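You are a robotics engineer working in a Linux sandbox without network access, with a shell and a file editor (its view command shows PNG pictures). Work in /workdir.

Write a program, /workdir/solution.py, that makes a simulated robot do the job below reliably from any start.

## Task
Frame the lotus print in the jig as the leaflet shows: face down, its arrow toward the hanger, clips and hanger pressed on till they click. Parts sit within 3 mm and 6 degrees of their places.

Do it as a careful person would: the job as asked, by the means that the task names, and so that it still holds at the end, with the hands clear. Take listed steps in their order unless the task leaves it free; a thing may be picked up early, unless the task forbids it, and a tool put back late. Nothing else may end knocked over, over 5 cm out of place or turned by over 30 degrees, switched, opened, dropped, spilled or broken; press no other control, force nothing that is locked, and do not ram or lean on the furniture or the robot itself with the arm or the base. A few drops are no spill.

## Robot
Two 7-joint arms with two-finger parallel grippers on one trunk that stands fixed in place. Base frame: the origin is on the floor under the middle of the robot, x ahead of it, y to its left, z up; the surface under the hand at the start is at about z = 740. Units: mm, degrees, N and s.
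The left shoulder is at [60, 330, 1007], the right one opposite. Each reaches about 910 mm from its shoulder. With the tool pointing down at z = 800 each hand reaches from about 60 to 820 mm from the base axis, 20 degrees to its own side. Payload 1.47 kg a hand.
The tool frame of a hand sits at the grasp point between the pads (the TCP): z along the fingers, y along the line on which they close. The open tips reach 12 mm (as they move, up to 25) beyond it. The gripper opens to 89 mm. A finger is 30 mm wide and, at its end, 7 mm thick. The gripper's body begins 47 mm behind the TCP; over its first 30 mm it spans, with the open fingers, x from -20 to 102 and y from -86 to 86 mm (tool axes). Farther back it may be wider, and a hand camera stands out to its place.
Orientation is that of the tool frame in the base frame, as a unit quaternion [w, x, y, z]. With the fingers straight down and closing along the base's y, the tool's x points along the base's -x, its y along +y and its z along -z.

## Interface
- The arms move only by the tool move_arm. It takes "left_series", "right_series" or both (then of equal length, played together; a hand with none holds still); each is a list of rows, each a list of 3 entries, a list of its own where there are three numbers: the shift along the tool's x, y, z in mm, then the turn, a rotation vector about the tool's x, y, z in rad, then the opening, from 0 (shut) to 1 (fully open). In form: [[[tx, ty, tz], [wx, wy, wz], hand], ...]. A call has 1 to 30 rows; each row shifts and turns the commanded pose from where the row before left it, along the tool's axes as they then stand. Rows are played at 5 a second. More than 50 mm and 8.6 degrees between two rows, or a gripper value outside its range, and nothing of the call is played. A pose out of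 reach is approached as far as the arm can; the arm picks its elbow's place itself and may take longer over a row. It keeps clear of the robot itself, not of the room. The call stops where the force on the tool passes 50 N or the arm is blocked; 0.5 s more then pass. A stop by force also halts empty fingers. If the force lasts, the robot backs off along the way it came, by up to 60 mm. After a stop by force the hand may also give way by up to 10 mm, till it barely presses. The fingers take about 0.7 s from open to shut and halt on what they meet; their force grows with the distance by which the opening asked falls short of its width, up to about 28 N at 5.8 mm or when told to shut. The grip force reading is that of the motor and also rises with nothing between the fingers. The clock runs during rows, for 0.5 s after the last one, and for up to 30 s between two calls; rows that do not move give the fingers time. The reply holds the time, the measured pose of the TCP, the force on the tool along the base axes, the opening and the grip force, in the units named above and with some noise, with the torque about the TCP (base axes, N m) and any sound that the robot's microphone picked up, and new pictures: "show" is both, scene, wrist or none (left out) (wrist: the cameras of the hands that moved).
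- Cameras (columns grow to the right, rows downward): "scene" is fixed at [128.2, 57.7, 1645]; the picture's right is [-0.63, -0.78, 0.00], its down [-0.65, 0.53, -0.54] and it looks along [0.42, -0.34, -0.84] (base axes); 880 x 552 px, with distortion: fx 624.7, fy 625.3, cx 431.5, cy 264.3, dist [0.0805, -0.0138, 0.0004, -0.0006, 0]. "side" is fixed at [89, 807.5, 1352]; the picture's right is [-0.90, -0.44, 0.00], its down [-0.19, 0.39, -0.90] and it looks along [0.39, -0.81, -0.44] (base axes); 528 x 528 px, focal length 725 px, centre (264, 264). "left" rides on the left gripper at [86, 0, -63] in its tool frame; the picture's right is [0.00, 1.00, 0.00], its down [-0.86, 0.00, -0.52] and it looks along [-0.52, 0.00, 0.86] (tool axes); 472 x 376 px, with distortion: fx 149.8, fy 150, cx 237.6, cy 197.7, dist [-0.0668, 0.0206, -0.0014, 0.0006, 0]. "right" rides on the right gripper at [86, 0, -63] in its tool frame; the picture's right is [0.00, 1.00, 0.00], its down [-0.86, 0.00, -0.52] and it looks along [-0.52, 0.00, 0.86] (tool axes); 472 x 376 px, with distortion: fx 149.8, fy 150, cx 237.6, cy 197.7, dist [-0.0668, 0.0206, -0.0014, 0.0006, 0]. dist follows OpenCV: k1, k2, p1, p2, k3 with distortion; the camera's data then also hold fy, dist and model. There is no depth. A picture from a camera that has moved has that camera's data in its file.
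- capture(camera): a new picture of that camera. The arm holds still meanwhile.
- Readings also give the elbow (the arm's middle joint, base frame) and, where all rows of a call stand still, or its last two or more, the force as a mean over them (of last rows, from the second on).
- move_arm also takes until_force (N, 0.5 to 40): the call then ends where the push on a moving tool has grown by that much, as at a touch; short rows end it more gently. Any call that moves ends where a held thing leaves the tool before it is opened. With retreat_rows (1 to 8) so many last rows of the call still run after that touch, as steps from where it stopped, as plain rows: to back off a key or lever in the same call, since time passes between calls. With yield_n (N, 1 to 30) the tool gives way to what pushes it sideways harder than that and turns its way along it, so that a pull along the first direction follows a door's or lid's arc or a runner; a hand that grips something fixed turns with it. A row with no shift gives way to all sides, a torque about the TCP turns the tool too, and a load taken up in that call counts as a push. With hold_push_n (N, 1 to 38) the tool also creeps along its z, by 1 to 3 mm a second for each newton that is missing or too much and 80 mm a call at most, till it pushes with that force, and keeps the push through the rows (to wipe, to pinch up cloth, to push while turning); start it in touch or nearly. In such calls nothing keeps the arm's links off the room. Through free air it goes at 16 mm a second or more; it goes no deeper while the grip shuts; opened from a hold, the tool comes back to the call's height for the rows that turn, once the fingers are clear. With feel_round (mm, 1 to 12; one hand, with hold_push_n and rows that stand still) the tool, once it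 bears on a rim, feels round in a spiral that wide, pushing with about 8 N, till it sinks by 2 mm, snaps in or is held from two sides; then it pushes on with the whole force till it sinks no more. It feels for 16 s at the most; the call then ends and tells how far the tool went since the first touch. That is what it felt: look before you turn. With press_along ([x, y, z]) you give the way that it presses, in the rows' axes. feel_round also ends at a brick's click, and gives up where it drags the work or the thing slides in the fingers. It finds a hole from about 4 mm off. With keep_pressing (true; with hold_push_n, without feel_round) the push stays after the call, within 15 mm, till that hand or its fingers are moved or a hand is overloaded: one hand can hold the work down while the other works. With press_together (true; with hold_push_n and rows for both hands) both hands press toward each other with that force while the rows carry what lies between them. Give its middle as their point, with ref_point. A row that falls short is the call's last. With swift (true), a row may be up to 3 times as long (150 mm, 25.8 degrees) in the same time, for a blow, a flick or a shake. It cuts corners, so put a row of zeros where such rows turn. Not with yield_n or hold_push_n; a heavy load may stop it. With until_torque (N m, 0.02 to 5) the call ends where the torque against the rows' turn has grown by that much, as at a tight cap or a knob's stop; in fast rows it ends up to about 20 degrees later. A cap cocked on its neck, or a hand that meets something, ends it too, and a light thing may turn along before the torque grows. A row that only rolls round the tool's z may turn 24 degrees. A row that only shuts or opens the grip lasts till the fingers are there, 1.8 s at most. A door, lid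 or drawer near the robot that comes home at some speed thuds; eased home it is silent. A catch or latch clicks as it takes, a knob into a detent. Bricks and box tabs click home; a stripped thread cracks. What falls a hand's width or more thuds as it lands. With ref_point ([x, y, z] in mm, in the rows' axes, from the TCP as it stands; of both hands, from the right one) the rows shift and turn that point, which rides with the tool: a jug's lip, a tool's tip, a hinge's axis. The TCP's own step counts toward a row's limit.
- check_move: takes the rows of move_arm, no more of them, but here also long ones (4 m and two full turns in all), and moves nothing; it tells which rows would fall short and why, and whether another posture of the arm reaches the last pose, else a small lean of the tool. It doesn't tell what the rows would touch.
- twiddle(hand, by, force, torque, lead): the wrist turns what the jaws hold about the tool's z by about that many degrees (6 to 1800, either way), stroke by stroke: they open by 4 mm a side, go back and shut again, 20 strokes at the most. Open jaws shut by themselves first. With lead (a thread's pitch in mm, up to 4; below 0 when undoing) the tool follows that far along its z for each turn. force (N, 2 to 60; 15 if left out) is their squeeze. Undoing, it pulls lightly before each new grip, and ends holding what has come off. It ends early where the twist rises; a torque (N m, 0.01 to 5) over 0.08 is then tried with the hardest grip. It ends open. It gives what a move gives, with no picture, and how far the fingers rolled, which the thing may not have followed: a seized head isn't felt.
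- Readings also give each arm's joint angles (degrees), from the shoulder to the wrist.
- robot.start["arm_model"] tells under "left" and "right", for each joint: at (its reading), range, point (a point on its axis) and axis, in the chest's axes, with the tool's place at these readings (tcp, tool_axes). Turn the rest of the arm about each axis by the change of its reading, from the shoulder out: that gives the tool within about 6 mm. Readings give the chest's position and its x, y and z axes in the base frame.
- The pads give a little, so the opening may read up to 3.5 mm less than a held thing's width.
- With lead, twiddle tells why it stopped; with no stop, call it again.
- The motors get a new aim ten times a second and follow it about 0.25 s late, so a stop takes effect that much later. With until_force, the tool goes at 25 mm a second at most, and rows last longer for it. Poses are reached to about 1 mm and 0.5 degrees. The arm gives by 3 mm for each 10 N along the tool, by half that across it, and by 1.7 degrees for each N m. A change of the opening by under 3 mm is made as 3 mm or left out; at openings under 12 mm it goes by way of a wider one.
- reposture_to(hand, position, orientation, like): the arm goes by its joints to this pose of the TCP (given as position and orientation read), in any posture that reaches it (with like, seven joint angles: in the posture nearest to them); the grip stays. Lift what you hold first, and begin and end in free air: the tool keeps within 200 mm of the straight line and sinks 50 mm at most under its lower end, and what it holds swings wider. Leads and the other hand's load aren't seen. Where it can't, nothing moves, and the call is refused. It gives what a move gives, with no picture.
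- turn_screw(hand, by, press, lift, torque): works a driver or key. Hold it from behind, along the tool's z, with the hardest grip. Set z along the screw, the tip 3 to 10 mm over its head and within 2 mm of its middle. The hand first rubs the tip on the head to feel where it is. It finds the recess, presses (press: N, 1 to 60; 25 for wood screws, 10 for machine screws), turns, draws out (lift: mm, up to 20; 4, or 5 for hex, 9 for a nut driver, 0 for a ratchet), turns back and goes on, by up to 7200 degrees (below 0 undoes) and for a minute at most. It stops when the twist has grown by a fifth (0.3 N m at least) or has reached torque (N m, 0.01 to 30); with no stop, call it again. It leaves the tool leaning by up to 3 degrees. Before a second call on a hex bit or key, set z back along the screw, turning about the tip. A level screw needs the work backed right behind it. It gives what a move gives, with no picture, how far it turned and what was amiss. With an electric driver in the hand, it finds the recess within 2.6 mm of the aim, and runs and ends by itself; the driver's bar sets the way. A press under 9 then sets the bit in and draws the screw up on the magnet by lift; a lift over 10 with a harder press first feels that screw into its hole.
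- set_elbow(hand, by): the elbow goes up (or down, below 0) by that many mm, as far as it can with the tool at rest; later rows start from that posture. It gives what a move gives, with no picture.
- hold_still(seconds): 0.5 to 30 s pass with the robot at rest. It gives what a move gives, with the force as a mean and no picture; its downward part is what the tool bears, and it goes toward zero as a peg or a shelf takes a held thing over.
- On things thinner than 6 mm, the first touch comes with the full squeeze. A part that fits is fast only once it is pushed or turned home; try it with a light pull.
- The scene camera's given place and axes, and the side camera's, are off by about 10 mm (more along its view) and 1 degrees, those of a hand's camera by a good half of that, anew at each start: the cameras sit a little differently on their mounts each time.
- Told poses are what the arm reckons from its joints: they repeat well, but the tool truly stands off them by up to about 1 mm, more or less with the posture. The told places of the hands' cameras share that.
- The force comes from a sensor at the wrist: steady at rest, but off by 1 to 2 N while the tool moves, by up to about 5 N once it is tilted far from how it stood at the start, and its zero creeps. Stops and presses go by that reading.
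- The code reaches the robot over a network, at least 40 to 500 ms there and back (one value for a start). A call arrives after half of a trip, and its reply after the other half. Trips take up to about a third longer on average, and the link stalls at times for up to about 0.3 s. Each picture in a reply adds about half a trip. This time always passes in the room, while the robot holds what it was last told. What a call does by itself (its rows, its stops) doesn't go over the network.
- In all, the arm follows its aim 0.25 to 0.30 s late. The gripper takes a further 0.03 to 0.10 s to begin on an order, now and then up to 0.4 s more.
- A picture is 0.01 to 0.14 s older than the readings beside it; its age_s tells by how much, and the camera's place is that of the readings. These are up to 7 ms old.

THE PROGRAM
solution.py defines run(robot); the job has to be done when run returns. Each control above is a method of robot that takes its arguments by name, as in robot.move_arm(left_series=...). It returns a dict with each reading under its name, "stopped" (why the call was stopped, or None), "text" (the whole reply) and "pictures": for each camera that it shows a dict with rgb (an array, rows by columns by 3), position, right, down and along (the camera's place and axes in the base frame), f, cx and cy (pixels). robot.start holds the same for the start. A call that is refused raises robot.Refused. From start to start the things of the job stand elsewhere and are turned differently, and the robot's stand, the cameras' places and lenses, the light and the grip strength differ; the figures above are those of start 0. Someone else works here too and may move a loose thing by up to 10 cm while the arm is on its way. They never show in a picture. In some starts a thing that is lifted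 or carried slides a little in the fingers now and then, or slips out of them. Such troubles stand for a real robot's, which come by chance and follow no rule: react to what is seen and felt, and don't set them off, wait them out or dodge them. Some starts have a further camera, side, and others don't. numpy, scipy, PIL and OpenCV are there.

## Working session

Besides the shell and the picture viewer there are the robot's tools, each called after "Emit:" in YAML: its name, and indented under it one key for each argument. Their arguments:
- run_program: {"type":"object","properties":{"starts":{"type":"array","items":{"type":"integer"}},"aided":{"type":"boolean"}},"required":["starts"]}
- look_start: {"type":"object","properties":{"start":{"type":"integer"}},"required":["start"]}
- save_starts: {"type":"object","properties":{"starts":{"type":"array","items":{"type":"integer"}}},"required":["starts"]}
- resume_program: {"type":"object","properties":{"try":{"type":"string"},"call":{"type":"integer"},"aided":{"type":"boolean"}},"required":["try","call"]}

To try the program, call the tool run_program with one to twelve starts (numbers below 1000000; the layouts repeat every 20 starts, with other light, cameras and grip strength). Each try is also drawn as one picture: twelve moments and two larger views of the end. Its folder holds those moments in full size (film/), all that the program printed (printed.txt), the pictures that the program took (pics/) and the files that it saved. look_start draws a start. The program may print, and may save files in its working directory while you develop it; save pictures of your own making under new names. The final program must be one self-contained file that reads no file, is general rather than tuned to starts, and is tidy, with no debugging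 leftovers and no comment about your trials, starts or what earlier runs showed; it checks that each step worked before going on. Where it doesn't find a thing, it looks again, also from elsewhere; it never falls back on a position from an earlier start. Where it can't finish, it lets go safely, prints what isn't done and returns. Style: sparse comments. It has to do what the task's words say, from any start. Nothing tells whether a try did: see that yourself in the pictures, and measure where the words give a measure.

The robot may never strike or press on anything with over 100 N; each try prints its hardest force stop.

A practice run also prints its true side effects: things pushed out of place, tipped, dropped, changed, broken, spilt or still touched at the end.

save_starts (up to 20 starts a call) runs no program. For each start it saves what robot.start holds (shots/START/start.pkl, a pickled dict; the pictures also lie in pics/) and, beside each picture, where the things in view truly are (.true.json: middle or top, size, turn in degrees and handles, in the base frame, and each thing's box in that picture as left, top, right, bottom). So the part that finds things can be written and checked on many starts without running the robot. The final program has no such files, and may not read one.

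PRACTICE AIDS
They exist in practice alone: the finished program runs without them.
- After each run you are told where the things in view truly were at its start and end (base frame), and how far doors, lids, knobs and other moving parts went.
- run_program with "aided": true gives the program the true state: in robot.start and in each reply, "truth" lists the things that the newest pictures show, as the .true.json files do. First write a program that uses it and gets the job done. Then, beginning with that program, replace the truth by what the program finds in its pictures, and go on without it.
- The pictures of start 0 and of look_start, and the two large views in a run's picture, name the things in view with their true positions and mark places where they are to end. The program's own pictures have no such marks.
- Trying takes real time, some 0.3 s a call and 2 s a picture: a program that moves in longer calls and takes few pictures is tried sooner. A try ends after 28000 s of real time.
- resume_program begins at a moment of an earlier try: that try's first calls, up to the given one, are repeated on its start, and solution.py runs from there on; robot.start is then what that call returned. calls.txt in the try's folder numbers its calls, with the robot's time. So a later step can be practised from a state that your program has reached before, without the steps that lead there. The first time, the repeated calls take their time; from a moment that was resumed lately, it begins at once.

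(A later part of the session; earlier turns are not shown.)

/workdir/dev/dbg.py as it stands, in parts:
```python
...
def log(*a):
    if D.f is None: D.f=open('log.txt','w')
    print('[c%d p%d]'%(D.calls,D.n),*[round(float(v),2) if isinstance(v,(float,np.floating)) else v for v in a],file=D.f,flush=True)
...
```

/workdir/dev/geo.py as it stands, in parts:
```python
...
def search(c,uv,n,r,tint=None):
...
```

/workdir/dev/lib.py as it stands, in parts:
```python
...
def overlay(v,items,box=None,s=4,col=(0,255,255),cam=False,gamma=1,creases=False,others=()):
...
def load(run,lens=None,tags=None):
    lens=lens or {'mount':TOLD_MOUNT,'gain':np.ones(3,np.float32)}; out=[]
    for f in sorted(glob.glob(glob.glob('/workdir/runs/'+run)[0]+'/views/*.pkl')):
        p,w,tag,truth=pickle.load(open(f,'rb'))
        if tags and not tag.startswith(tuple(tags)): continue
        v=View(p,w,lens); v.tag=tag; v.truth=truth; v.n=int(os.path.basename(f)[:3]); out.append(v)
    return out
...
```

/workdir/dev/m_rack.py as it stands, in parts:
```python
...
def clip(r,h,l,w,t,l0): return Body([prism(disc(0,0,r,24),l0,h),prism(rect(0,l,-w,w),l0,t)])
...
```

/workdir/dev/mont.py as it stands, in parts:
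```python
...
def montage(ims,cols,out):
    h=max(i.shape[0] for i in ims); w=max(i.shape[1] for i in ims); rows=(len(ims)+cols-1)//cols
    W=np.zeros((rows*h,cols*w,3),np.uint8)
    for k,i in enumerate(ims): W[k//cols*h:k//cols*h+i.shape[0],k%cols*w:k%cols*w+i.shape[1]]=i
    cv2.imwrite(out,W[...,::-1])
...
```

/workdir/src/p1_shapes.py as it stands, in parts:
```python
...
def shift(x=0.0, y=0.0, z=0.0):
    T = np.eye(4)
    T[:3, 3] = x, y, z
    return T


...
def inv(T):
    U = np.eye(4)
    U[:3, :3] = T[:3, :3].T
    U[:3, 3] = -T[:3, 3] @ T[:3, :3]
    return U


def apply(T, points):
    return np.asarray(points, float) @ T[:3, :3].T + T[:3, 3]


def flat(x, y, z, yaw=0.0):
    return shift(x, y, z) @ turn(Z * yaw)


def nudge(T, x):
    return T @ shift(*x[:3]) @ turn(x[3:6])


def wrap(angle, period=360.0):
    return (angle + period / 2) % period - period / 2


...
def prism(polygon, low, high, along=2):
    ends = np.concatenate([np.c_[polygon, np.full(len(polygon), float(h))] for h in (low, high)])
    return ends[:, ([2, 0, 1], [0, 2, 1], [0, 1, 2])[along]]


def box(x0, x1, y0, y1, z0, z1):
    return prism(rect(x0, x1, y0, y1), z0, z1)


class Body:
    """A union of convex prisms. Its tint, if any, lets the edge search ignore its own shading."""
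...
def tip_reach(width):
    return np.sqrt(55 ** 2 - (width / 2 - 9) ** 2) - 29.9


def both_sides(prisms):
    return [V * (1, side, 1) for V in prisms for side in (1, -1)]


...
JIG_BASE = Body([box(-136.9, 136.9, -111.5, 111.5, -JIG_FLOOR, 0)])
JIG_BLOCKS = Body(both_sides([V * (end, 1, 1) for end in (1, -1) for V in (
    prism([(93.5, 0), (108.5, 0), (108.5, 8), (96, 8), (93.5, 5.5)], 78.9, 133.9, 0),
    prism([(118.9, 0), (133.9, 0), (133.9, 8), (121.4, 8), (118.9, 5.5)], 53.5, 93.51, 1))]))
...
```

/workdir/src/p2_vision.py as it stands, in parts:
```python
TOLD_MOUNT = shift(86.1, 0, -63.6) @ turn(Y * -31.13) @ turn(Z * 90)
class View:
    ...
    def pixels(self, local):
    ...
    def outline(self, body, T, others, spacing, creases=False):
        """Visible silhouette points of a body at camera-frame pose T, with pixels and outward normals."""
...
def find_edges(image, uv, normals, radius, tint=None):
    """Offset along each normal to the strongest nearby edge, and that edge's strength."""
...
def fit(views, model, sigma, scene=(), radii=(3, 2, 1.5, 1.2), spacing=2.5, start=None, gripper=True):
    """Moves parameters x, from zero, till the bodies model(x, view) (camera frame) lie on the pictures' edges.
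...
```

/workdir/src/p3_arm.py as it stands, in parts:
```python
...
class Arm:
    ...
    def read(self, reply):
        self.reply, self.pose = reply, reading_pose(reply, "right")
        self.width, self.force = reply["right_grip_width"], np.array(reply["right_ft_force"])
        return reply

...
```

Emit:
run_program:
  starts: [3,4,5,6,7,9,10,11,12,13,15,16]
  aided: true

```text
start 3: the program ran to its end; ended at 80 s after 36 calls; force stops 0; side effects: none; picture: runs/007_start3/film.png
truly, at the start (base frame, mm): green framing jig middle [558.0, -190.0, 750.0], turned -90.0 degrees; long frame bar middle [560.0, 196.0, 756.0], turned 10.0 degrees; pinned short frame bar middle [571.0, 131.0, 756.0], turned 10.0 degrees; long frame bar middle [582.0, 66.0, 756.0], turned 10.0 degrees; plain short frame bar middle [562.0, -5.0, 754.0], turned -171.0 degrees; clear pane middle [589.0, -498.0, 812.0], turned 88.0 degrees; cream window mount middle [594.0, -378.0, 811.0], turned 88.0 degrees; lotus print middle [587.0, -558.0, 811.0], turned 88.0 degrees; brown backing board middle [592.0, -436.0, 811.0], turned 175.0 degrees; red dovetail key middle [418.0, -315.0, 746.0], turned 169.0 degrees; red dovetail key middle [398.0, -520.0, 754.0], turned -87.0 degrees; red dovetail key middle [458.0, -457.0, 754.0], turned -21.0 degrees; red dovetail key middle [573.0, -408.0, 754.0], turned 107.0 degrees; black frame clip middle [446.0, -376.0, 755.0], turned 75.0 degrees; black frame clip middle [507.0, -341.0, 755.0], turned -67.0 degrees; black frame clip middle [463.0, -419.0, 755.0], turned 105.0 degrees
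truly, at the end (base frame, mm): green framing jig middle [558.0, -190.0, 750.0], turned -90.0 degrees; long frame bar middle [560.0, 196.0, 756.0], turned 10.0 degrees; pinned short frame bar middle [571.0, 131.0, 756.0], turned 10.0 degrees; long frame bar middle [582.0, 66.0, 756.0], turned 10.0 degrees; plain short frame bar middle [562.0, -5.0, 754.0], turned -171.0 degrees; clear pane middle [589.0, -498.0, 812.0], turned 88.0 degrees; cream window mount middle [594.0, -378.0, 811.0], turned 88.0 degrees; lotus print middle [587.0, -558.0, 811.0], turned 88.0 degrees; brown backing board middle [592.0, -436.0, 811.0], turned 175.0 degrees; red dovetail key middle [418.0, -315.0, 746.0], turned 169.0 degrees; red dovetail key middle [398.0, -520.0, 754.0], turned -87.0 degrees; red dovetail key middle [458.0, -457.0, 754.0], turned -21.0 degrees; red dovetail key middle [573.0, -408.0, 754.0], turned 107.0 degrees; black frame clip middle [446.0, -376.0, 755.0], turned 75.0 degrees; black frame clip middle [507.0, -341.0, 755.0], turned -67.0 degrees; black frame clip middle [463.0, -419.0, 755.0], turned 105.0 degrees

start 4: the program ran to its end; ended at 82 s after 36 calls; force stops 0; side effects: none; picture: runs/007_start4/film.png
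truly, at the start (base frame, mm): green framing jig middle [508.0, -190.0, 750.0], turned -90.0 degrees; long frame bar middle [497.0, 191.0, 756.0], turned -8.0 degrees; pinned short frame bar middle [488.0, 126.0, 756.0], turned -8.0 degrees; long frame bar middle [478.0, 61.0, 756.0], turned -8.0 degrees; plain short frame bar middle [469.0, -5.0, 754.0], turned -8.0 degrees; clear pane middle [568.0, -497.0, 812.0], turned 90.0 degrees; cream window mount middle [568.0, -377.0, 811.0], turned 90.0 degrees; lotus print middle [568.0, -557.0, 811.0], turned 90.0 degrees; brown backing board middle [568.0, -435.0, 811.0], turned 175.0 degrees; red dovetail key middle [354.0, -377.0, 754.0], turned 135.0 degrees; red dovetail key middle [371.0, -331.0, 746.0], turned -16.0 degrees; red dovetail key middle [452.0, -331.0, 746.0], turned -175.0 degrees; red dovetail key middle [388.0, -543.0, 754.0], turned 11.0 degrees; black frame clip middle [354.0, -418.0, 755.0], turned -156.0 degrees; black frame clip middle [576.0, -408.0, 755.0], turned 84.0 degrees; black frame clip middle [448.0, -468.0, 755.0], turned -159.0 degrees
truly, at the end (base frame, mm): green framing jig middle [508.0, -190.0, 750.0], turned -90.0 degrees; long frame bar middle [497.0, 191.0, 756.0], turned -8.0 degrees; pinned short frame bar middle [488.0, 126.0, 756.0], turned -8.0 degrees; long frame bar middle [478.0, 61.0, 756.0], turned -8.0 degrees; plain short frame bar middle [469.0, -5.0, 754.0], turned -8.0 degrees; clear pane middle [568.0, -497.0, 812.0], turned 90.0 degrees; cream window mount middle [568.0, -377.0, 811.0], turned 90.0 degrees; lotus print middle [568.0, -557.0, 811.0], turned 90.0 degrees; brown backing board middle [568.0, -435.0, 811.0], turned 175.0 degrees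; red dovetail key middle [354.0, -377.0, 754.0], turned 135.0 degrees; red dovetail key middle [371.0, -331.0, 746.0], turned -16.0 degrees; red dovetail key middle [452.0, -331.0, 746.0], turned -175.0 degrees; red dovetail key middle [388.0, -543.0, 754.0], turned 11.0 degrees; black frame clip middle [354.0, -418.0, 755.0], turned -156.0 degrees; black frame clip middle [576.0, -408.0, 755.0], turned 84.0 degrees; black frame clip middle [448.0, -468.0, 755.0], turned -159.0 degrees

start 5: the program ran to its end; ended at 86 s after 36 calls; force stops 0; side effects: none; picture: runs/007_start5/film.png
truly, at the start (base frame, mm): green framing jig middle [558.0, -240.0, 750.0], turned -90.0 degrees; long frame bar middle [544.0, 126.0, 756.0], turned -4.0 degrees; pinned short frame bar middle [539.0, 61.0, 756.0], turned -4.0 degrees; long frame bar middle [534.0, -5.0, 756.0], turned -4.0 degrees; plain short frame bar middle [529.0, -71.0, 754.0], turned -4.0 degrees; clear pane middle [618.0, -547.0, 812.0], turned 90.0 degrees; cream window mount middle [618.0, -427.0, 811.0], turned 90.0 degrees; lotus print middle [618.0, -607.0, 811.0], turned 90.0 degrees; brown backing board middle [618.0, -485.0, 811.0], turned 178.0 degrees; red dovetail key middle [426.0, -391.0, 754.0], turned -179.0 degrees; red dovetail key middle [522.0, -577.0, 754.0], turned -133.0 degrees; red dovetail key middle [378.0, -468.0, 746.0], turned -78.0 degrees; red dovetail key middle [572.0, -396.0, 754.0], turned 128.0 degrees; black frame clip middle [464.0, -439.0, 755.0], turned -80.0 degrees; black frame clip middle [505.0, -467.0, 755.0], turned 167.0 degrees; black frame clip middle [371.0, -558.0, 746.0], turned 112.0 degrees
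truly, at the end (base frame, mm): green framing jig middle [558.0, -240.0, 750.0], turned -90.0 degrees; long frame bar middle [544.0, 126.0, 756.0], turned -4.0 degrees; pinned short frame bar middle [539.0, 61.0, 756.0], turned -4.0 degrees; long frame bar middle [534.0, -5.0, 756.0], turned -4.0 degrees; plain short frame bar middle [529.0, -71.0, 754.0], turned -4.0 degrees; clear pane middle [618.0, -547.0, 812.0], turned 90.0 degrees; cream window mount middle [618.0, -427.0, 811.0], turned 90.0 degrees; lotus print middle [618.0, -607.0, 811.0], turned 90.0 degrees; brown backing board middle [618.0, -485.0, 811.0], turned 178.0 degrees; red dovetail key middle [426.0, -391.0, 754.0], turned -179.0 degrees; red dovetail key middle [522.0, -577.0, 754.0], turned -133.0 degrees; red dovetail key middle [378.0, -468.0, 746.0], turned -78.0 degrees; red dovetail key middle [572.0, -396.0, 754.0], turned 128.0 degrees; black frame clip middle [464.0, -439.0, 755.0], turned -80.0 degrees; black frame clip middle [505.0, -467.0, 755.0], turned 167.0 degrees; black frame clip middle [371.0, -558.0, 746.0], turned 112.0 degrees

start 6: the program ran to its end; ended at 74 s after 32 calls; force stops 0; side effects: none; picture: runs/007_start6/film.png
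truly, at the start (base frame, mm): green framing jig middle [558.0, -190.0, 750.0], turned -90.0 degrees; long frame bar middle [569.0, 194.0, 756.0], turned -4.0 degrees; pinned short frame bar middle [564.0, 128.0, 756.0], turned -4.0 degrees; long frame bar middle [559.0, 62.0, 756.0], turned -4.0 degrees; plain short frame bar middle [554.0, -4.0, 754.0], turned -4.0 degrees; clear pane middle [618.0, -497.0, 812.0], turned 90.0 degrees; cream window mount middle [618.0, -377.0, 811.0], turned 90.0 degrees; lotus print middle [618.0, -557.0, 811.0], turned 90.0 degrees; brown backing board middle [618.0, -435.0, 811.0], turned 176.0 degrees; red dovetail key middle [451.0, -413.0, 754.0], turned -32.0 degrees; red dovetail key middle [390.0, -361.0, 746.0], turned -85.0 degrees; red dovetail key middle [440.0, -352.0, 754.0], turned -90.0 degrees; red dovetail key middle [554.0, -459.0, 754.0], turned -172.0 degrees; black frame clip middle [403.0, -542.0, 755.0], turned -158.0 degrees; black frame clip middle [485.0, -319.0, 746.0], turned -1.0 degrees; black frame clip middle [501.0, -412.0, 755.0], turned 140.0 degrees
truly, at the end (base frame, mm): green framing jig middle [558.0, -190.0, 750.0], turned -90.0 degrees; long frame bar middle [569.0, 194.0, 756.0], turned -4.0 degrees; pinned short frame bar middle [564.0, 128.0, 756.0], turned -4.0 degrees; long frame bar middle [559.0, 62.0, 756.0], turned -4.0 degrees; plain short frame bar middle [554.0, -4.0, 754.0], turned -4.0 degrees; clear pane middle [618.0, -497.0, 812.0], turned 90.0 degrees; cream window mount middle [618.0, -377.0, 811.0], turned 90.0 degrees; lotus print middle [618.0, -557.0, 811.0], turned 90.0 degrees; brown backing board middle [618.0, -435.0, 811.0], turned 173.0 degrees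; red dovetail key middle [488.0, -371.0, 754.0], turned -1.0 degrees; red dovetail key middle [390.0, -361.0, 746.0], turned -85.0 degrees; red dovetail key middle [440.0, -352.0, 754.0], turned -90.0 degrees; black frame clip middle [403.0, -542.0, 755.0], turned -158.0 degrees; black frame clip middle [485.0, -319.0, 746.0], turned -1.0 degrees; black frame clip middle [501.0, -412.0, 755.0], turned 140.0 degrees; black frame clip middle [441.0, -473.0, 755.0], turned -114.0 degrees

start 7: the program ran to its end; ended at 77 s after 34 calls; force stops 0; side effects: none; picture: runs/007_start7/film.png
truly, at the start (base frame, mm): green framing jig middle [508.0, -190.0, 750.0], turned -90.0 degrees; long frame bar middle [485.0, 188.0, 756.0], turned 8.0 degrees; pinned short frame bar middle [494.0, 123.0, 756.0], turned 8.0 degrees; long frame bar middle [503.0, 57.0, 756.0], turned 8.0 degrees; plain short frame bar middle [534.0, -1.0, 754.0], turned 2.0 degrees; clear pane middle [568.0, -497.0, 812.0], turned 90.0 degrees; cream window mount middle [568.0, -377.0, 811.0], turned 90.0 degrees; lotus print middle [568.0, -557.0, 811.0], turned 90.0 degrees; brown backing board middle [568.0, -435.0, 811.0], turned 178.0 degrees; red dovetail key middle [420.0, -418.0, 754.0], turned 126.0 degrees; red dovetail key middle [334.0, -362.0, 749.0], turned 148.0 degrees; red dovetail key middle [560.0, -405.0, 754.0], turned -79.0 degrees; red dovetail key middle [514.0, -405.0, 754.0], turned -135.0 degrees; black frame clip middle [428.0, -365.0, 755.0], turned -90.0 degrees; black frame clip middle [460.0, -317.0, 746.0], turned -36.0 degrees; black frame clip middle [502.0, -338.0, 755.0], turned -35.0 degrees
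truly, at the end (base frame, mm): green framing jig middle [508.0, -190.0, 750.0], turned -90.0 degrees; long frame bar middle [485.0, 188.0, 756.0], turned 8.0 degrees; pinned short frame bar middle [494.0, 123.0, 756.0], turned 8.0 degrees; long frame bar middle [503.0, 57.0, 756.0], turned 8.0 degrees; plain short frame bar middle [534.0, -1.0, 754.0], turned 2.0 degrees; clear pane middle [568.0, -497.0, 812.0], turned 90.0 degrees; cream window mount middle [568.0, -377.0, 811.0], turned 90.0 degrees; lotus print middle [568.0, -557.0, 811.0], turned 90.0 degrees; brown backing board middle [568.0, -435.0, 811.0], turned 175.0 degrees; red dovetail key middle [420.0, -418.0, 754.0], turned 126.0 degrees; red dovetail key middle [334.0, -362.0, 749.0], turned 148.0 degrees; red dovetail key middle [560.0, -405.0, 754.0], turned -79.0 degrees; red dovetail key middle [514.0, -405.0, 754.0], turned -135.0 degrees; black frame clip middle [373.0, -381.0, 755.0], turned -98.0 degrees; black frame clip middle [460.0, -317.0, 746.0], turned -36.0 degrees; black frame clip middle [502.0, -338.0, 755.0], turned -35.0 degrees

start 9: the program ran to its end; ended at 82 s after 32 calls; force stops 0; side effects: none; picture: runs/007_start9/film.png
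truly, at the start (base frame, mm): green framing jig middle [458.0, -290.0, 750.0], turned -90.0 degrees; long frame bar middle [471.0, 78.0, 756.0], turned 5.0 degrees; pinned short frame bar middle [458.0, 1.0, 756.0], turned 6.0 degrees; long frame bar middle [483.0, -53.0, 756.0], turned 5.0 degrees; plain short frame bar middle [489.0, -119.0, 754.0], turned 5.0 degrees; clear pane middle [508.0, -617.0, 812.0], turned 87.0 degrees; cream window mount middle [515.0, -497.0, 811.0], turned 87.0 degrees; lotus print middle [505.0, -677.0, 811.0], turned 87.0 degrees; brown backing board middle [512.0, -556.0, 811.0], turned 172.0 degrees; red dovetail key middle [415.0, -515.0, 754.0], turned -67.0 degrees; red dovetail key middle [393.0, -612.0, 754.0], turned -104.0 degrees; red dovetail key middle [316.0, -569.0, 754.0], turned -3.0 degrees; red dovetail key middle [451.0, -435.0, 746.0], turned 173.0 degrees; black frame clip middle [376.0, -478.0, 755.0], turned -93.0 degrees; black frame clip middle [374.0, -525.0, 755.0], turned -93.0 degrees; black frame clip middle [310.0, -603.0, 755.0], turned -99.0 degrees
truly, at the end (base frame, mm): green framing jig middle [458.0, -290.0, 750.0], turned -90.0 degrees; long frame bar middle [471.0, 78.0, 756.0], turned 5.0 degrees; pinned short frame bar middle [458.0, 1.0, 756.0], turned 6.0 degrees; long frame bar middle [483.0, -53.0, 756.0], turned 5.0 degrees; plain short frame bar middle [489.0, -119.0, 754.0], turned 5.0 degrees; clear pane middle [508.0, -617.0, 812.0], turned 87.0 degrees; cream window mount middle [515.0, -497.0, 811.0], turned 87.0 degrees; lotus print middle [505.0, -677.0, 811.0], turned 87.0 degrees; brown backing board middle [512.0, -556.0, 811.0], turned 172.0 degrees; red dovetail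 key middle [415.0, -515.0, 754.0], turned -67.0 degrees; red dovetail key middle [393.0, -612.0, 754.0], turned -104.0 degrees; red dovetail key middle [316.0, -569.0, 754.0], turned -3.0 degrees; red dovetail key middle [451.0, -435.0, 746.0], turned 173.0 degrees; black frame clip middle [376.0, -478.0, 755.0], turned -93.0 degrees; black frame clip middle [374.0, -525.0, 755.0], turned -93.0 degrees; black frame clip middle [310.0, -603.0, 755.0], turned -99.0 degrees

start 10: the program ran to its end; ended at 78 s after 34 calls; force stops 0; side effects: none; picture: runs/007_start10/film.png
truly, at the start (base frame, mm): green framing jig middle [508.0, -190.0, 750.0], turned -90.0 degrees; long frame bar middle [494.0, 182.0, 756.0], turned -6.0 degrees; pinned short frame bar middle [487.0, 117.0, 756.0], turned -6.0 degrees; long frame bar middle [480.0, 51.0, 756.0], turned -6.0 degrees; plain short frame bar middle [472.0, -14.0, 754.0], turned -6.0 degrees; clear pane middle [568.0, -497.0, 812.0], turned 90.0 degrees; cream window mount middle [568.0, -377.0, 811.0], turned 90.0 degrees; lotus print middle [568.0, -557.0, 811.0], turned 90.0 degrees; brown backing board middle [568.0, -435.0, 811.0], turned 175.0 degrees; red dovetail key middle [338.0, -367.0, 746.0], turned -13.0 degrees; red dovetail key middle [406.0, -416.0, 754.0], turned 6.0 degrees; red dovetail key middle [373.0, -459.0, 754.0], turned 0.0 degrees; red dovetail key middle [378.0, -380.0, 754.0], turned 121.0 degrees; black frame clip middle [477.0, -318.0, 746.0], turned -24.0 degrees; black frame clip middle [552.0, -328.0, 746.0], turned -9.0 degrees; black frame clip middle [378.0, -522.0, 755.0], turned 72.0 degrees
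truly, at the end (base frame, mm): green framing jig middle [508.0, -190.0, 750.0], turned -90.0 degrees; long frame bar middle [494.0, 182.0, 756.0], turned -6.0 degrees; pinned short frame bar middle [487.0, 117.0, 756.0], turned -6.0 degrees; long frame bar middle [480.0, 51.0, 756.0], turned -6.0 degrees; plain short frame bar middle [472.0, -14.0, 754.0], turned -6.0 degrees; clear pane middle [568.0, -497.0, 812.0], turned 90.0 degrees; cream window mount middle [568.0, -377.0, 811.0], turned 90.0 degrees; lotus print middle [568.0, -557.0, 811.0], turned 90.0 degrees; brown backing board middle [568.0, -435.0, 811.0], turned 175.0 degrees; red dovetail key middle [338.0, -367.0, 746.0], turned -13.0 degrees; red dovetail key middle [406.0, -416.0, 754.0], turned 6.0 degrees; red dovetail key middle [373.0, -459.0, 754.0], turned 0.0 degrees; red dovetail key middle [378.0, -380.0, 754.0], turned 121.0 degrees; black frame clip middle [477.0, -318.0, 746.0], turned -24.0 degrees; black frame clip middle [552.0, -328.0, 746.0], turned -9.0 degrees; black frame clip middle [378.0, -522.0, 755.0], turned 72.0 degrees

start 11: the program ran to its end; ended at 65 s after 30 calls; force stops 0; side effects: none; picture: runs/007_start11/film.png
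truly, at the start (base frame, mm): green framing jig middle [558.0, -190.0, 750.0], turned -90.0 degrees; long frame bar middle [575.0, 194.0, 756.0], turned 11.0 degrees; pinned short frame bar middle [588.0, 129.0, 756.0], turned 11.0 degrees; long frame bar middle [601.0, 65.0, 756.0], turned 11.0 degrees; plain short frame bar middle [579.0, -15.0, 754.0], turned -167.0 degrees; clear pane middle [618.0, -497.0, 812.0], turned 90.0 degrees; cream window mount middle [618.0, -377.0, 811.0], turned 90.0 degrees; lotus print middle [618.0, -557.0, 811.0], turned 90.0 degrees; brown backing board middle [618.0, -435.0, 811.0], turned 177.0 degrees; red dovetail key middle [384.0, -482.0, 749.0], turned -14.0 degrees; red dovetail key middle [400.0, -529.0, 754.0], turned -109.0 degrees; red dovetail key middle [498.0, -476.0, 754.0], turned -136.0 degrees; red dovetail key middle [495.0, -524.0, 754.0], turned -106.0 degrees; black frame clip middle [420.0, -437.0, 755.0], turned 157.0 degrees; black frame clip middle [626.0, -343.0, 755.0], turned -58.0 degrees; black frame clip middle [554.0, -342.0, 755.0], turned -32.0 degrees
truly, at the end (base frame, mm): green framing jig middle [558.0, -190.0, 750.0], turned -90.0 degrees; long frame bar middle [575.0, 194.0, 756.0], turned 11.0 degrees; pinned short frame bar middle [588.0, 129.0, 756.0], turned 11.0 degrees; long frame bar middle [601.0, 65.0, 756.0], turned 11.0 degrees; plain short frame bar middle [579.0, -15.0, 754.0], turned -167.0 degrees; clear pane middle [618.0, -497.0, 812.0], turned 90.0 degrees; cream window mount middle [618.0, -377.0, 811.0], turned 90.0 degrees; lotus print middle [618.0, -557.0, 811.0], turned 90.0 degrees; brown backing board middle [618.0, -435.0, 811.0], turned 177.0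 degrees; red dovetail key middle [384.0, -482.0, 749.0], turned -14.0 degrees; red dovetail key middle [400.0, -529.0, 754.0], turned -109.0 degrees; red dovetail key middle [498.0, -476.0, 754.0], turned -136.0 degrees; red dovetail key middle [495.0, -524.0, 754.0], turned -106.0 degrees; black frame clip middle [420.0, -437.0, 755.0], turned 157.0 degrees; black frame clip middle [626.0, -343.0, 755.0], turned -58.0 degrees; black frame clip middle [554.0, -342.0, 755.0], turned -32.0 degrees

start 12: the program ran to its end; ended at 74 s after 32 calls; force stops 0; side effects: none; picture: runs/007_start12/film.png
truly, at the start (base frame, mm): green framing jig middle [508.0, -240.0, 750.0], turned -90.0 degrees; long frame bar middle [518.0, 140.0, 756.0], turned -9.0 degrees; pinned short frame bar middle [507.0, 75.0, 756.0], turned -9.0 degrees; long frame bar middle [544.0, -13.0, 756.0], turned -8.0 degrees; plain short frame bar middle [493.0, -66.0, 754.0], turned 167.0 degrees; clear pane middle [551.0, -545.0, 812.0], turned 89.0 degrees; cream window mount middle [553.0, -425.0, 811.0], turned 89.0 degrees; lotus print middle [551.0, -605.0, 811.0], turned 89.0 degrees; brown backing board middle [552.0, -483.0, 811.0], turned 177.0 degrees; red dovetail key middle [534.0, -377.0, 746.0], turned -16.0 degrees; red dovetail key middle [443.0, -454.0, 754.0], turned -147.0 degrees; red dovetail key middle [503.0, -508.0, 754.0], turned -164.0 degrees; red dovetail key middle [377.0, -423.0, 754.0], turned 156.0 degrees; black frame clip middle [362.0, -505.0, 755.0], turned -152.0 degrees; black frame clip middle [402.0, -363.0, 746.0], turned 21.0 degrees; black frame clip middle [422.0, -532.0, 755.0], turned -57.0 degrees
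truly, at the end (base frame, mm): green framing jig middle [508.0, -240.0, 750.0], turned -90.0 degrees; long frame bar middle [518.0, 140.0, 756.0], turned -9.0 degrees; pinned short frame bar middle [507.0, 75.0, 756.0], turned -9.0 degrees; long frame bar middle [544.0, -13.0, 756.0], turned -8.0 degrees; plain short frame bar middle [493.0, -66.0, 754.0], turned 167.0 degrees; clear pane middle [551.0, -545.0, 812.0], turned 89.0 degrees; cream window mount middle [553.0, -425.0, 811.0], turned 89.0 degrees; lotus print middle [551.0, -605.0, 811.0], turned 89.0 degrees; brown backing board middle [552.0, -483.0, 811.0], turned 177.0 degrees; red dovetail key middle [534.0, -377.0, 746.0], turned -16.0 degrees; red dovetail key middle [443.0, -454.0, 754.0], turned -147.0 degrees; red dovetail key middle [503.0, -508.0, 754.0], turned -164.0 degrees; red dovetail key middle [377.0, -423.0, 754.0], turned 156.0 degrees; black frame clip middle [362.0, -505.0, 755.0], turned -152.0 degrees; black frame clip middle [402.0, -363.0, 746.0], turned 21.0 degrees; black frame clip middle [422.0, -532.0, 755.0], turned -57.0 degrees

start 13: the program ran to its end; ended at 79 s after 34 calls; force stops 0; side effects: none; picture: runs/007_start13/film.png
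truly, at the start (base frame, mm): green framing jig middle [458.0, -240.0, 750.0], turned -90.0 degrees; long frame bar middle [490.0, 132.0, 756.0], turned -5.0 degrees; pinned short frame bar middle [485.0, 66.0, 756.0], turned -5.0 degrees; long frame bar middle [479.0, 0.0, 756.0], turned -5.0 degrees; plain short frame bar middle [474.0, -66.0, 754.0], turned -5.0 degrees; clear pane middle [518.0, -547.0, 812.0], turned 90.0 degrees; cream window mount middle [518.0, -427.0, 811.0], turned 90.0 degrees; lotus print middle [518.0, -607.0, 811.0], turned 90.0 degrees; brown backing board middle [518.0, -485.0, 811.0], turned 172.0 degrees; red dovetail key middle [522.0, -449.0, 754.0], turned 7.0 degrees; red dovetail key middle [282.0, -586.0, 746.0], turned 97.0 degrees; red dovetail key middle [382.0, -496.0, 754.0], turned -21.0 degrees; red dovetail key middle [291.0, -478.0, 750.0], turned 141.0 degrees; black frame clip middle [392.0, -416.0, 755.0], turned 99.0 degrees; black frame clip middle [551.0, -360.0, 747.0], turned 77.0 degrees; black frame clip middle [288.0, -437.0, 747.0], turned 166.0 degrees
truly, at the end (base frame, mm): green framing jig middle [458.0, -240.0, 750.0], turned -90.0 degrees; long frame bar middle [490.0, 132.0, 756.0], turned -5.0 degrees; pinned short frame bar middle [485.0, 66.0, 756.0], turned -5.0 degrees; long frame bar middle [479.0, 0.0, 756.0], turned -5.0 degrees; plain short frame bar middle [474.0, -66.0, 754.0], turned -5.0 degrees; clear pane middle [518.0, -547.0, 812.0], turned 90.0 degrees; cream window mount middle [518.0, -427.0, 811.0], turned 90.0 degrees; lotus print middle [518.0, -607.0, 811.0], turned 90.0 degrees; brown backing board middle [518.0, -485.0, 811.0], turned 172.0 degrees; red dovetail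 key middle [522.0, -449.0, 754.0], turned 7.0 degrees; red dovetail key middle [282.0, -586.0, 746.0], turned 97.0 degrees; red dovetail key middle [382.0, -496.0, 754.0], turned -21.0 degrees; red dovetail key middle [291.0, -478.0, 750.0], turned 141.0 degrees; black frame clip middle [392.0, -416.0, 755.0], turned 99.0 degrees; black frame clip middle [551.0, -360.0, 747.0], turned 77.0 degrees; black frame clip middle [288.0, -437.0, 747.0], turned 166.0 degrees

start 15: the program ran to its end; ended at 72 s after 30 calls; force stops 0; side effects: none; picture: runs/007_start15/film.png
truly, at the start (base frame, mm): green framing jig middle [508.0, -190.0, 750.0], turned -90.0 degrees; long frame bar middle [465.0, 187.0, 756.0], turned -2.0 degrees; pinned short frame bar middle [541.0, 119.0, 756.0], turned -2.0 degrees; long frame bar middle [539.0, 53.0, 756.0], turned -2.0 degrees; plain short frame bar middle [537.0, -13.0, 754.0], turned -2.0 degrees; clear pane middle [568.0, -497.0, 812.0], turned 90.0 degrees; cream window mount middle [568.0, -377.0, 811.0], turned 90.0 degrees; lotus print middle [568.0, -557.0, 811.0], turned 90.0 degrees; brown backing board middle [568.0, -435.0, 811.0], turned -179.0 degrees; red dovetail key middle [373.0, -348.0, 754.0], turned 46.0 degrees; red dovetail key middle [341.0, -403.0, 750.0], turned -36.0 degrees; red dovetail key middle [571.0, -403.0, 754.0], turned -95.0 degrees; red dovetail key middle [430.0, -467.0, 754.0], turned -149.0 degrees; black frame clip middle [562.0, -339.0, 755.0], turned 3.0 degrees; black frame clip middle [481.0, -337.0, 755.0], turned 64.0 degrees; black frame clip middle [438.0, -411.0, 755.0], turned 160.0 degrees
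truly, at the end (base frame, mm): green framing jig middle [508.0, -190.0, 750.0], turned -90.0 degrees; long frame bar middle [465.0, 187.0, 756.0], turned -2.0 degrees; pinned short frame bar middle [541.0, 119.0, 756.0], turned -2.0 degrees; long frame bar middle [539.0, 53.0, 756.0], turned -2.0 degrees; plain short frame bar middle [537.0, -13.0, 754.0], turned -2.0 degrees; clear pane middle [568.0, -497.0, 812.0], turned 90.0 degrees; cream window mount middle [568.0, -377.0, 811.0], turned 90.0 degrees; lotus print middle [568.0, -557.0, 811.0], turned 90.0 degrees; brown backing board middle [568.0, -435.0, 811.0], turned -179.0 degrees; red dovetail key middle [373.0, -348.0, 754.0], turned 46.0 degrees; red dovetail key middle [341.0, -403.0, 750.0], turned -36.0 degrees; red dovetail key middle [571.0, -403.0, 754.0], turned -95.0 degrees; red dovetail key middle [430.0, -467.0, 754.0], turned -149.0 degrees; black frame clip middle [562.0, -339.0, 755.0], turned 3.0 degrees; black frame clip middle [481.0, -337.0, 755.0], turned 64.0 degrees; black frame clip middle [438.0, -411.0, 755.0], turned 160.0 degrees

start 16: the program ran to its end; ended at 81 s after 34 calls; force stops 0; side effects: none; picture: runs/007_start16/film.png
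truly, at the start (base frame, mm): green framing jig middle [608.0, -240.0, 750.0], turned -90.0 degrees; long frame bar middle [607.0, 145.0, 756.0], turned -1.0 degrees; pinned short frame bar middle [605.0, 79.0, 756.0], turned -1.0 degrees; long frame bar middle [604.0, 13.0, 756.0], turned -1.0 degrees; plain short frame bar middle [603.0, -53.0, 754.0], turned -1.0 degrees; clear pane middle [668.0, -547.0, 812.0], turned 90.0 degrees; cream window mount middle [668.0, -427.0, 811.0], turned 90.0 degrees; lotus print middle [668.0, -607.0, 811.0], turned 90.0 degrees; brown backing board middle [668.0, -485.0, 811.0], turned 174.0 degrees; red dovetail key middle [602.0, -450.0, 754.0], turned 36.0 degrees; red dovetail key middle [434.0, -585.0, 749.0], turned -11.0 degrees; red dovetail key middle [474.0, -463.0, 754.0], turned 90.0 degrees; red dovetail key middle [608.0, -374.0, 746.0], turned -180.0 degrees; black frame clip middle [591.0, -573.0, 755.0], turned -104.0 degrees; black frame clip middle [420.0, -474.0, 746.0], turned 66.0 degrees; black frame clip middle [661.0, -373.0, 746.0], turned -4.0 degrees
truly, at the end (base frame, mm): green framing jig middle [608.0, -240.0, 750.0], turned -90.0 degrees; long frame bar middle [607.0, 145.0, 756.0], turned -1.0 degrees; pinned short frame bar middle [605.0, 79.0, 756.0], turned -1.0 degrees; long frame bar middle [604.0, 13.0, 756.0], turned -1.0 degrees; plain short frame bar middle [603.0, -53.0, 754.0], turned -1.0 degrees; clear pane middle [668.0, -547.0, 812.0], turned 90.0 degrees; cream window mount middle [668.0, -427.0, 811.0], turned 90.0 degrees; lotus print middle [668.0, -607.0, 811.0], turned 90.0 degrees; brown backing board middle [668.0, -485.0, 811.0], turned 174.0 degrees; red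 dovetail key middle [602.0, -450.0, 754.0], turned 36.0 degrees; red dovetail key middle [434.0, -585.0, 749.0], turned -11.0 degrees; red dovetail key middle [474.0, -463.0, 754.0], turned 90.0 degrees; red dovetail key middle [608.0, -374.0, 746.0], turned -180.0 degrees; black frame clip middle [591.0, -573.0, 755.0], turned -104.0 degrees; black frame clip middle [420.0, -474.0, 746.0], turned 66.0 degrees; black frame clip middle [661.0, -373.0, 746.0], turned -4.0 degrees
```

```bash
cd /workdir/runs; for d in 007*; do echo $d $(date -r $d/solution.py +%T) $(cat $d/log.txt); done; cut -c1-150 007_start3/moves.txt | head -24; grep -h STOP 007*/moves.txt | grep -v until_force | cut -c1-250
```

```text
007_start10 04:25:05 [c11 p7] touch 776.2 0.0 [ 0.1 -0.4 0.4] [c34 p28] real 114.13
007_start11 04:25:44 [c11 p7] touch 776.2 0.0 [ 0. -0.1 0.3] [c30 p24] real 100.03
007_start12 04:26:18 [c11 p7] touch 776.1 0.0 [-0.2 0. 0.4] [c32 p26] real 101.69
007_start13 04:25:44 [c11 p7] touch 776.5 0.0 [0.2 0.1 0.1] [c34 p28] real 117.23
007_start15 04:26:18 [c11 p7] touch 776.2 0.0 [ 0.1 -0.2 0.3] [c30 p24] real 98.74
007_start16 04:26:20 [c11 p7] touch 776.9 0.0 [ 0. -0.1 0.1] [c34 p28] real 107.62
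007_start3 04:25:41 [c11 p7] touch 776.9 0.0 [-0.1 0. -0.3] [c36 p30] real 120.48
007_start4 04:25:07 [c11 p7] touch 776.4 0.0 [ 0.1 -0.1 0.2] [c36 p30] real 121.03
007_start5 04:25:05 [c11 p7] touch 776.3 0.0 [-0.1 0.1 0.2] [c36 p30] real 128.02
007_start6 04:26:20 [c11 p7] touch 775.7 0.0 [-0.3 0.1 0.2] [c32 p26] real 101.93
007_start7 04:25:04 [c11 p7] touch 776.3 0.0 [-0.2 0.1 0.1] [c34 p28] real 118.15
007_start9 04:25:40 [c11 p7] touch 776.5 0.0 [-0.3 0. 0.3] [c32 p26] real 114.83
1 move_arm 0 {} t 3.4 [467.2, -463.8, 1075.3] w 88.9 0.1 F [-0.1, -0.4, -0.2] J [-65 -14  42 110   9  81 154]   4.0s
2 move_arm 13 {'show': 'wrist', 'swift': True} t 6.7 [430.1, -249.4, 1080.3] w 88.9 0.1 F [-0.5, 0.1, 0.0] J [-14 -34  21 132  12  66   2]   4.8s
3 move_arm 5 {'show': 'wrist', 'swift': True} t 8.3 [531.7, -191.4, 897.7] w 88.9 0.0 F [-0.6, 0.0, -0.1] J [-19   1  37 133 -10  32  25]   3.4s
4 move_arm 6 {'show': 'wrist', 'swift': True} t 10.2 [546.1, -169.0, 894.4] w 39.5 0.0 F [-0.5, -0.1, 0.0] J [-12  14  36 116 -23  54  97]   2.9s
5 move_arm 6 {'show': 'wrist', 'swift': True} t 12.1 [575.2, -153.0, 866.0] w 88.9 0.1 F [-0.2, 0.1, -0.2] J [ -9  21  28 111  -8  47 138]   3.0s
6 move_arm 11 {'show': 'wrist', 'swift': True} t 14.9 [536.7, -204.8, 828.4] w 15.6 0.1 F [0.0, -0.1, -0.3] J [-37  25  54 121 -28  47   0]   4.6s
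7 move_arm 6 {'show': 'wrist', 'swift': True} t 16.8 [557.8, -236.1, 849.0] w 88.5 0.1 F [-0.3, 0.0, -0.2] J [-47  32  64 116 -36  55 -54]   2.9s
8 move_arm 6 {'show': 'wrist', 'swift': True} t 18.7 [581.8, -210.2, 857.9] w 88.5 0.0 F [0.8, -0.2, -0.8] J [ -42   58   70   89  -32   80 -109]   3.
9 move_arm 11 {'swift': True} t 21.5 [557.5, -189.8, 791.8] w 0.0 22.5 F [0.0, -0.2, -0.4] J [-24  31  42 116 -30  45  16]   4.2s
10 move_arm 15 {'until_force': 2.0} t 24.6 [557.9, -190.3, 776.9] w 0.0 22.6 F [-0.2, -0.1, 0.1] J [-22  33  40 116 -31  43  17] STOP stopped in row 1
11 hold_still 0 {'seconds': 0.5} t 25.7 [558.0, -190.3, 776.9] w 0.0 22.4 F [-0.1, 0.0, -0.3] J [-22  33  40 116 -31  43  17]   2.1s
12 move_arm 2 {'show': 'wrist'} t 26.7 [557.9, -190.3, 786.5] w 0.0 22.5 F [-0.3, -0.1, -0.3] J [-23  32  41 116 -30  44  16]   2.2s
13 move_arm 1 {} t 27.6 [557.5, -190.8, 801.7] w 0.0 22.6 F [-0.1, -0.2, -0.5] J [-24  30  43 116 -28  46  15]   1.1s
14 move_arm 7 {'show': 'wrist', 'swift': True} t 29.6 [554.9, 98.5, 1002.5] w 88.9 0.0 F [-0.2, -0.1, -0.4] J [ 12  36  45  73 -31  73  37]   3.3s
15 move_arm 6 {'show': 'wrist', 'swift': True} t 31.4 [538.1, 36.5, 953.6] w 88.9 0.1 F [0.3, -0.1, -0.5] J [-14  39  65  92 -30  65 -35]   3.0s
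16 move_arm 9 {'show': 'wrist', 'swift': True} t 33.9 [546.2, -470.3, 1035.4] w 88.9 0.0 F [-0.4, 0.2, 0.1] J [-111   16  102  110  -16   64   -4]   3
17 move_arm 5 {'show': 'wrist', 'swift': True} t 35.6 [543.6, -323.2, 905.7] w 88.9 0.0 F [-0.3, 0.2, -0.3] J [-104   -2  104  130    3   40    0]   2
18 move_arm 4 {'show': 'wrist', 'swift': True} t 37.1 [538.2, -405.1, 904.8] w 88.9 0.1 F [-0.1, 0.0, -0.1] J [-109   -4   99  130    8   39  -12]   2
19 move_arm 3 {'show': 'wrist', 'swift': True} t 38.3 [537.0, -463.9, 905.1] w 88.9 0.1 F [-0.5, 0.1, 0.2] J [-124  -11  106  126   19   42  -28]   3.
20 move_arm 3 {'show': 'wrist', 'swift': True} t 39.6 [534.0, -525.2, 905.3] w 88.9 0.0 F [-0.3, 0.0, -0.1] J [-138  -16  111  122   27   46  -41]   2
21 move_arm 4 {'show': 'wrist', 'swift': True} t 41.1 [530.7, -613.9, 905.5] w 88.9 0.0 F [-0.5, 0.0, -0.1] J [-158  -25  119  112   35   52  -54]   2
22 move_arm 7 {'show': 'wrist', 'swift': True} t 43.1 [549.4, -585.8, 907.0] w 88.9 0.1 F [-0.3, 0.0, 0.0] J [-146  -43  105  104   42   65   26]   3.
23 move_arm 9 {'show': 'wrist', 'swift': True} t 45.6 [425.0, -545.4, 878.4] w 88.9 0.0 F [0.0, 0.0, -0.4] J [-122  -48   85  130   48   66   66]   4.
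24 move_arm 4 {'show': 'wrist', 'swift': True} t 47.1 [437.1, -444.1, 876.7] w 88.9 0.0 F [0.1, -0.1, -0.2] J [-106  -56   80  133   53   74   94]   2
```

```bash
cd /workdir
cd dev; cat > c1.py <<'E'
from lib import *
import re
cv2.setNumThreads(1)
runs=sorted(os.path.basename(d) for d in glob.glob('/workdir/runs/00[67]_*'))
out={}
for run in runs:
    lens={'mount':TOLD_MOUNT,'gain':np.ones(3,np.float32)}; V=load(run,lens,['over','jig'])
    j=[t for t in V[1].truth if 'jig' in t['name']][0]; z=float(re.search(r'touch ([\d.]+)',open(f'/workdir/runs/{run}/log.txt').read())[1])-24.4
    jig=flat(*j['centre'][:2],z,wrap(j['yaw']+90,180)); t=time.time()
    def model(x,v):
        T=inv(v.tool@nudge(TOLD_MOUNT,x))@nudge(jig,x[6:]); return [(JIG_BASE,T),(JIG_BLOCKS,T)]
    x=np.zeros(12)
    for radii,sp in (((12,9,7,5),8),((4,3,2,1.5,1.2),4)):
        lens['mount']=nudge(TOLD_MOUNT,x)
        x,sh,n=fit(V[1:],model,[8,8,8,1,1,1,5,5,5,.05,.05,3],radii=radii,spacing=sp,start=x)
    lens['mount']=nudge(TOLD_MOUNT,x); out[run]=(lens['mount'],nudge(jig,x[6:]))
    print(run,x,sh,'%.1fs'%(time.time()-t))
pickle.dump(out,open('cal0.pkl','wb'))
E
export OMP_NUM_THREADS=1; python3 c1.py
```

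```text
006_start0 [ 0.04  3.45  4.95  0.56  0.04  0.19  0.82  0.01  0.3  -0.   -0.01  0.21] [0.95 0.74] 0.3s
006_start8 [ 6.75  7.71  2.59  0.25  0.18 -0.31  0.08 -0.08  0.4  -0.02  0.04  0.14] [0.97 0.72] 0.3s
007_start10 [-2.86 -2.72  0.47 -0.15  0.63 -0.24 -0.33 -0.15 -0.13  0.01  0.01 -0.07] [0.95 0.74] 0.3s
007_start11 [-3.1  -1.68 -6.29 -0.02 -0.16  0.08  1.13 -0.75  1.11  0.03  0.    0.1 ] [0.98 0.74] 0.3s
007_start12 [ 2.3   2.47 -2.89  0.15 -0.07 -0.22 -0.17 -0.09  1.23  0.    0.05  0.14] [0.95 0.69] 0.3s
007_start13 [ 16.11 -10.56  13.04  -0.57  -3.78   0.71  -3.64   2.41 -25.62  -0.04  -0.02  -2.6 ] [0.43 0.46] 0.3s
007_start15 [ 7.81  2.73 -5.13 -0.01  0.36 -0.47  0.82 -0.47  1.69  0.01  0.01  0.12] [1.   0.79] 0.3s
007_start16 [-1.78 -0.94 -0.5  -0.71  0.05 -0.15 -0.18  1.24  0.7  -0.01  0.01  0.14] [0.98 0.71] 0.3s
007_start3 [-2.89  4.26  1.12  0.34  1.19 -0.72  0.07  1.04  1.13  0.01 -0.01  0.39] [1.   0.68] 0.3s
007_start4 [-1.02 -4.17 10.42  0.31  0.62 -0.74  0.65 -0.28  0.44  0.04  0.01  0.28] [0.99 0.69] 0.3s
007_start5 [ 0.13  1.35 -6.4  -0.03  0.24 -0.58 -0.03  0.15  0.39  0.01  0.01  0.1 ] [0.98 0.79] 0.3s
007_start6 [ 1.14  3.45 12.13  0.09 -0.33 -0.16 -0.28  0.57  1.29 -0.01  0.05 -0.22] [0.92 0.64] 0.3s
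007_start7 [ 4.94  3.3  -3.61  0.12 -0.18  0.14  0.35  0.15  0.96  0.01  0.04  0.14] [0.97 0.73] 0.3s
007_start9 [-7.62  1.75 -8.46  0.03  0.46 -0.15  0.81  0.01  0.85  0.01  0.01  0.05] [0.99 0.76] 0.3s
```

```bash
cd /workdir/dev; cat > c2.py <<'E'
from lib import *
from scipy.optimize import least_squares
cv2.setNumThreads(1)
cal=pickle.load(open('cal0.pkl','rb')); cal.pop('007_start13')
def mk(g,width):
    a,c,b,t,e,t2,h2,dy,dz=g
    y,z=width/2+dy,tip_reach(width)+dz
    face=[(-a,z-42),(a,z-42),(a,z-c),(b,z),(-b,z),(-a,z-c)]
    return Body(both_sides([prism(face,y,y+t,1),box(-e,e,y+5,y+t2,z-42,z-h2)]))
g=np.array([16,5,12,6.5,13,11,13,0.3,0.]); g0=g.copy()
VS={}
for run,(m,j) in cal.items():
    VS[run]=load(run,{'mount':m,'gain':np.ones(3,np.float32)},['over','jig','bars'])
off={r:np.zeros(3) for r in cal}
def pts(B,B0,p):  # carry points from shape B0 to B via edge barycentrics
    a,b=B0.corners[B0.edges.T]; d=b-a; f=((p[:,None]-a)*d).sum(2)/(d*d).sum(1); e=np.linalg.norm(a+f.clip(0,1)[...,None]*d-p[:,None],axis=2); k=e.argmin(1); return k,f[np.arange(len(k)),k]
for rad in(4,3,2,1.5,1.5):
    obs=[]
    for r,V in VS.items():
        for v in V:
            T=inv(cal[r][0])@shift(*off[r]); B=mk(g,v.width); p,uv,n=v.outline(B,T,[(v.knuckles,T)],2); o,s=find_edges(v.image,uv,n,rad); ok=s>8
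            k,f=pts(B,B,p[ok]); obs.append((r,v,B.edges[k],f,(uv+o[:,None]*n)[ok],n[ok]))
    R=list(cal)
    def res(x):
        C={}; out=[]
        for r,v,e,f,uv,n in obs:
            w=round(v.width,1)
            if w not in C: C[w]=mk(x[:9],w).corners
            c=C[w]; i=R.index(r); p=c[e[:,0]]+(c[e[:,1]]-c[e[:,0]])*f[:,None]+x[9+3*i:12+3*i]
            out.append(((v.pixels(apply(inv(cal[r][0]),p))-uv)*n).sum(1))
        return np.concatenate(out+[(x[:9]-g0)*0.2,x[9:]*0.5])
    o=least_squares(res,np.r_[g,np.concatenate([off[r] for r in R])],loss='cauchy',f_scale=0.5,max_nfev=8); g=o.x[:9]; off={r:o.x[9+3*i:12+3*i] for i,r in enumerate(R)}
    print(g,np.median(abs(o.fun)))
for r in R: print(r,off[r])
ims=[]
for r in R[:3]:
    for v in (VS[r][0],VS[r][2],VS[r][4]):
        T=inv(cal[r][0])@shift(*off[r]); a,b=v.pixels(apply(T,(0,0,5))).astype(int); ims.append(overlay(v,[(mk(g,v.width),T)],(a-100,b-45,a+100,b+45),3,cam=True,gamma=.55))
montage(ims,3,'../v/a.png')
E
export OMP_NUM_THREADS=1; time python3 c2.py
```

```text
[15.49  2.1  13.81  6.55  7.74 13.33  8.1   0.33 -2.  ] 0.1726627254190194
[15.37  1.87 13.98  6.67  7.25 13.66  9.72  0.22 -2.38] 0.15122263513529263
[15.36  2.04 14.    6.69  7.21 13.68 10.26  0.21 -2.42] 0.14441839398160167
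[15.37  2.31 14.01  6.69  7.19 13.69 10.33  0.2  -2.42] 0.14352681441393217
[15.37  2.47 14.    6.69  7.19 13.69 10.36  0.2  -2.42] 0.14492258956182616
006_start0 [0.52 0.41 0.75]
006_start8 [0.19 0.49 0.33]
007_start10 [0.66 0.11 0.75]
007_start11 [ 0.71  0.21 -0.2 ]
007_start12 [ 0.43  0.8  -0.51]
007_start15 [ 0.57  0.16 -0.39]
007_start16 [0.25 0.33 0.15]
007_start3 [ 0.24  0.38 -0.6 ]
007_start4 [0.53 0.4  0.41]
007_start5 [0.46 0.13 0.42]
007_start6 [ 0.15  0.3  -0.47]
007_start7 [ 0.46 -0.05 -0.5 ]
007_start9 [ 0.69  0.25 -0.16]
real	0m26.587s
user	0m26.196s
sys	0m0.272s
```

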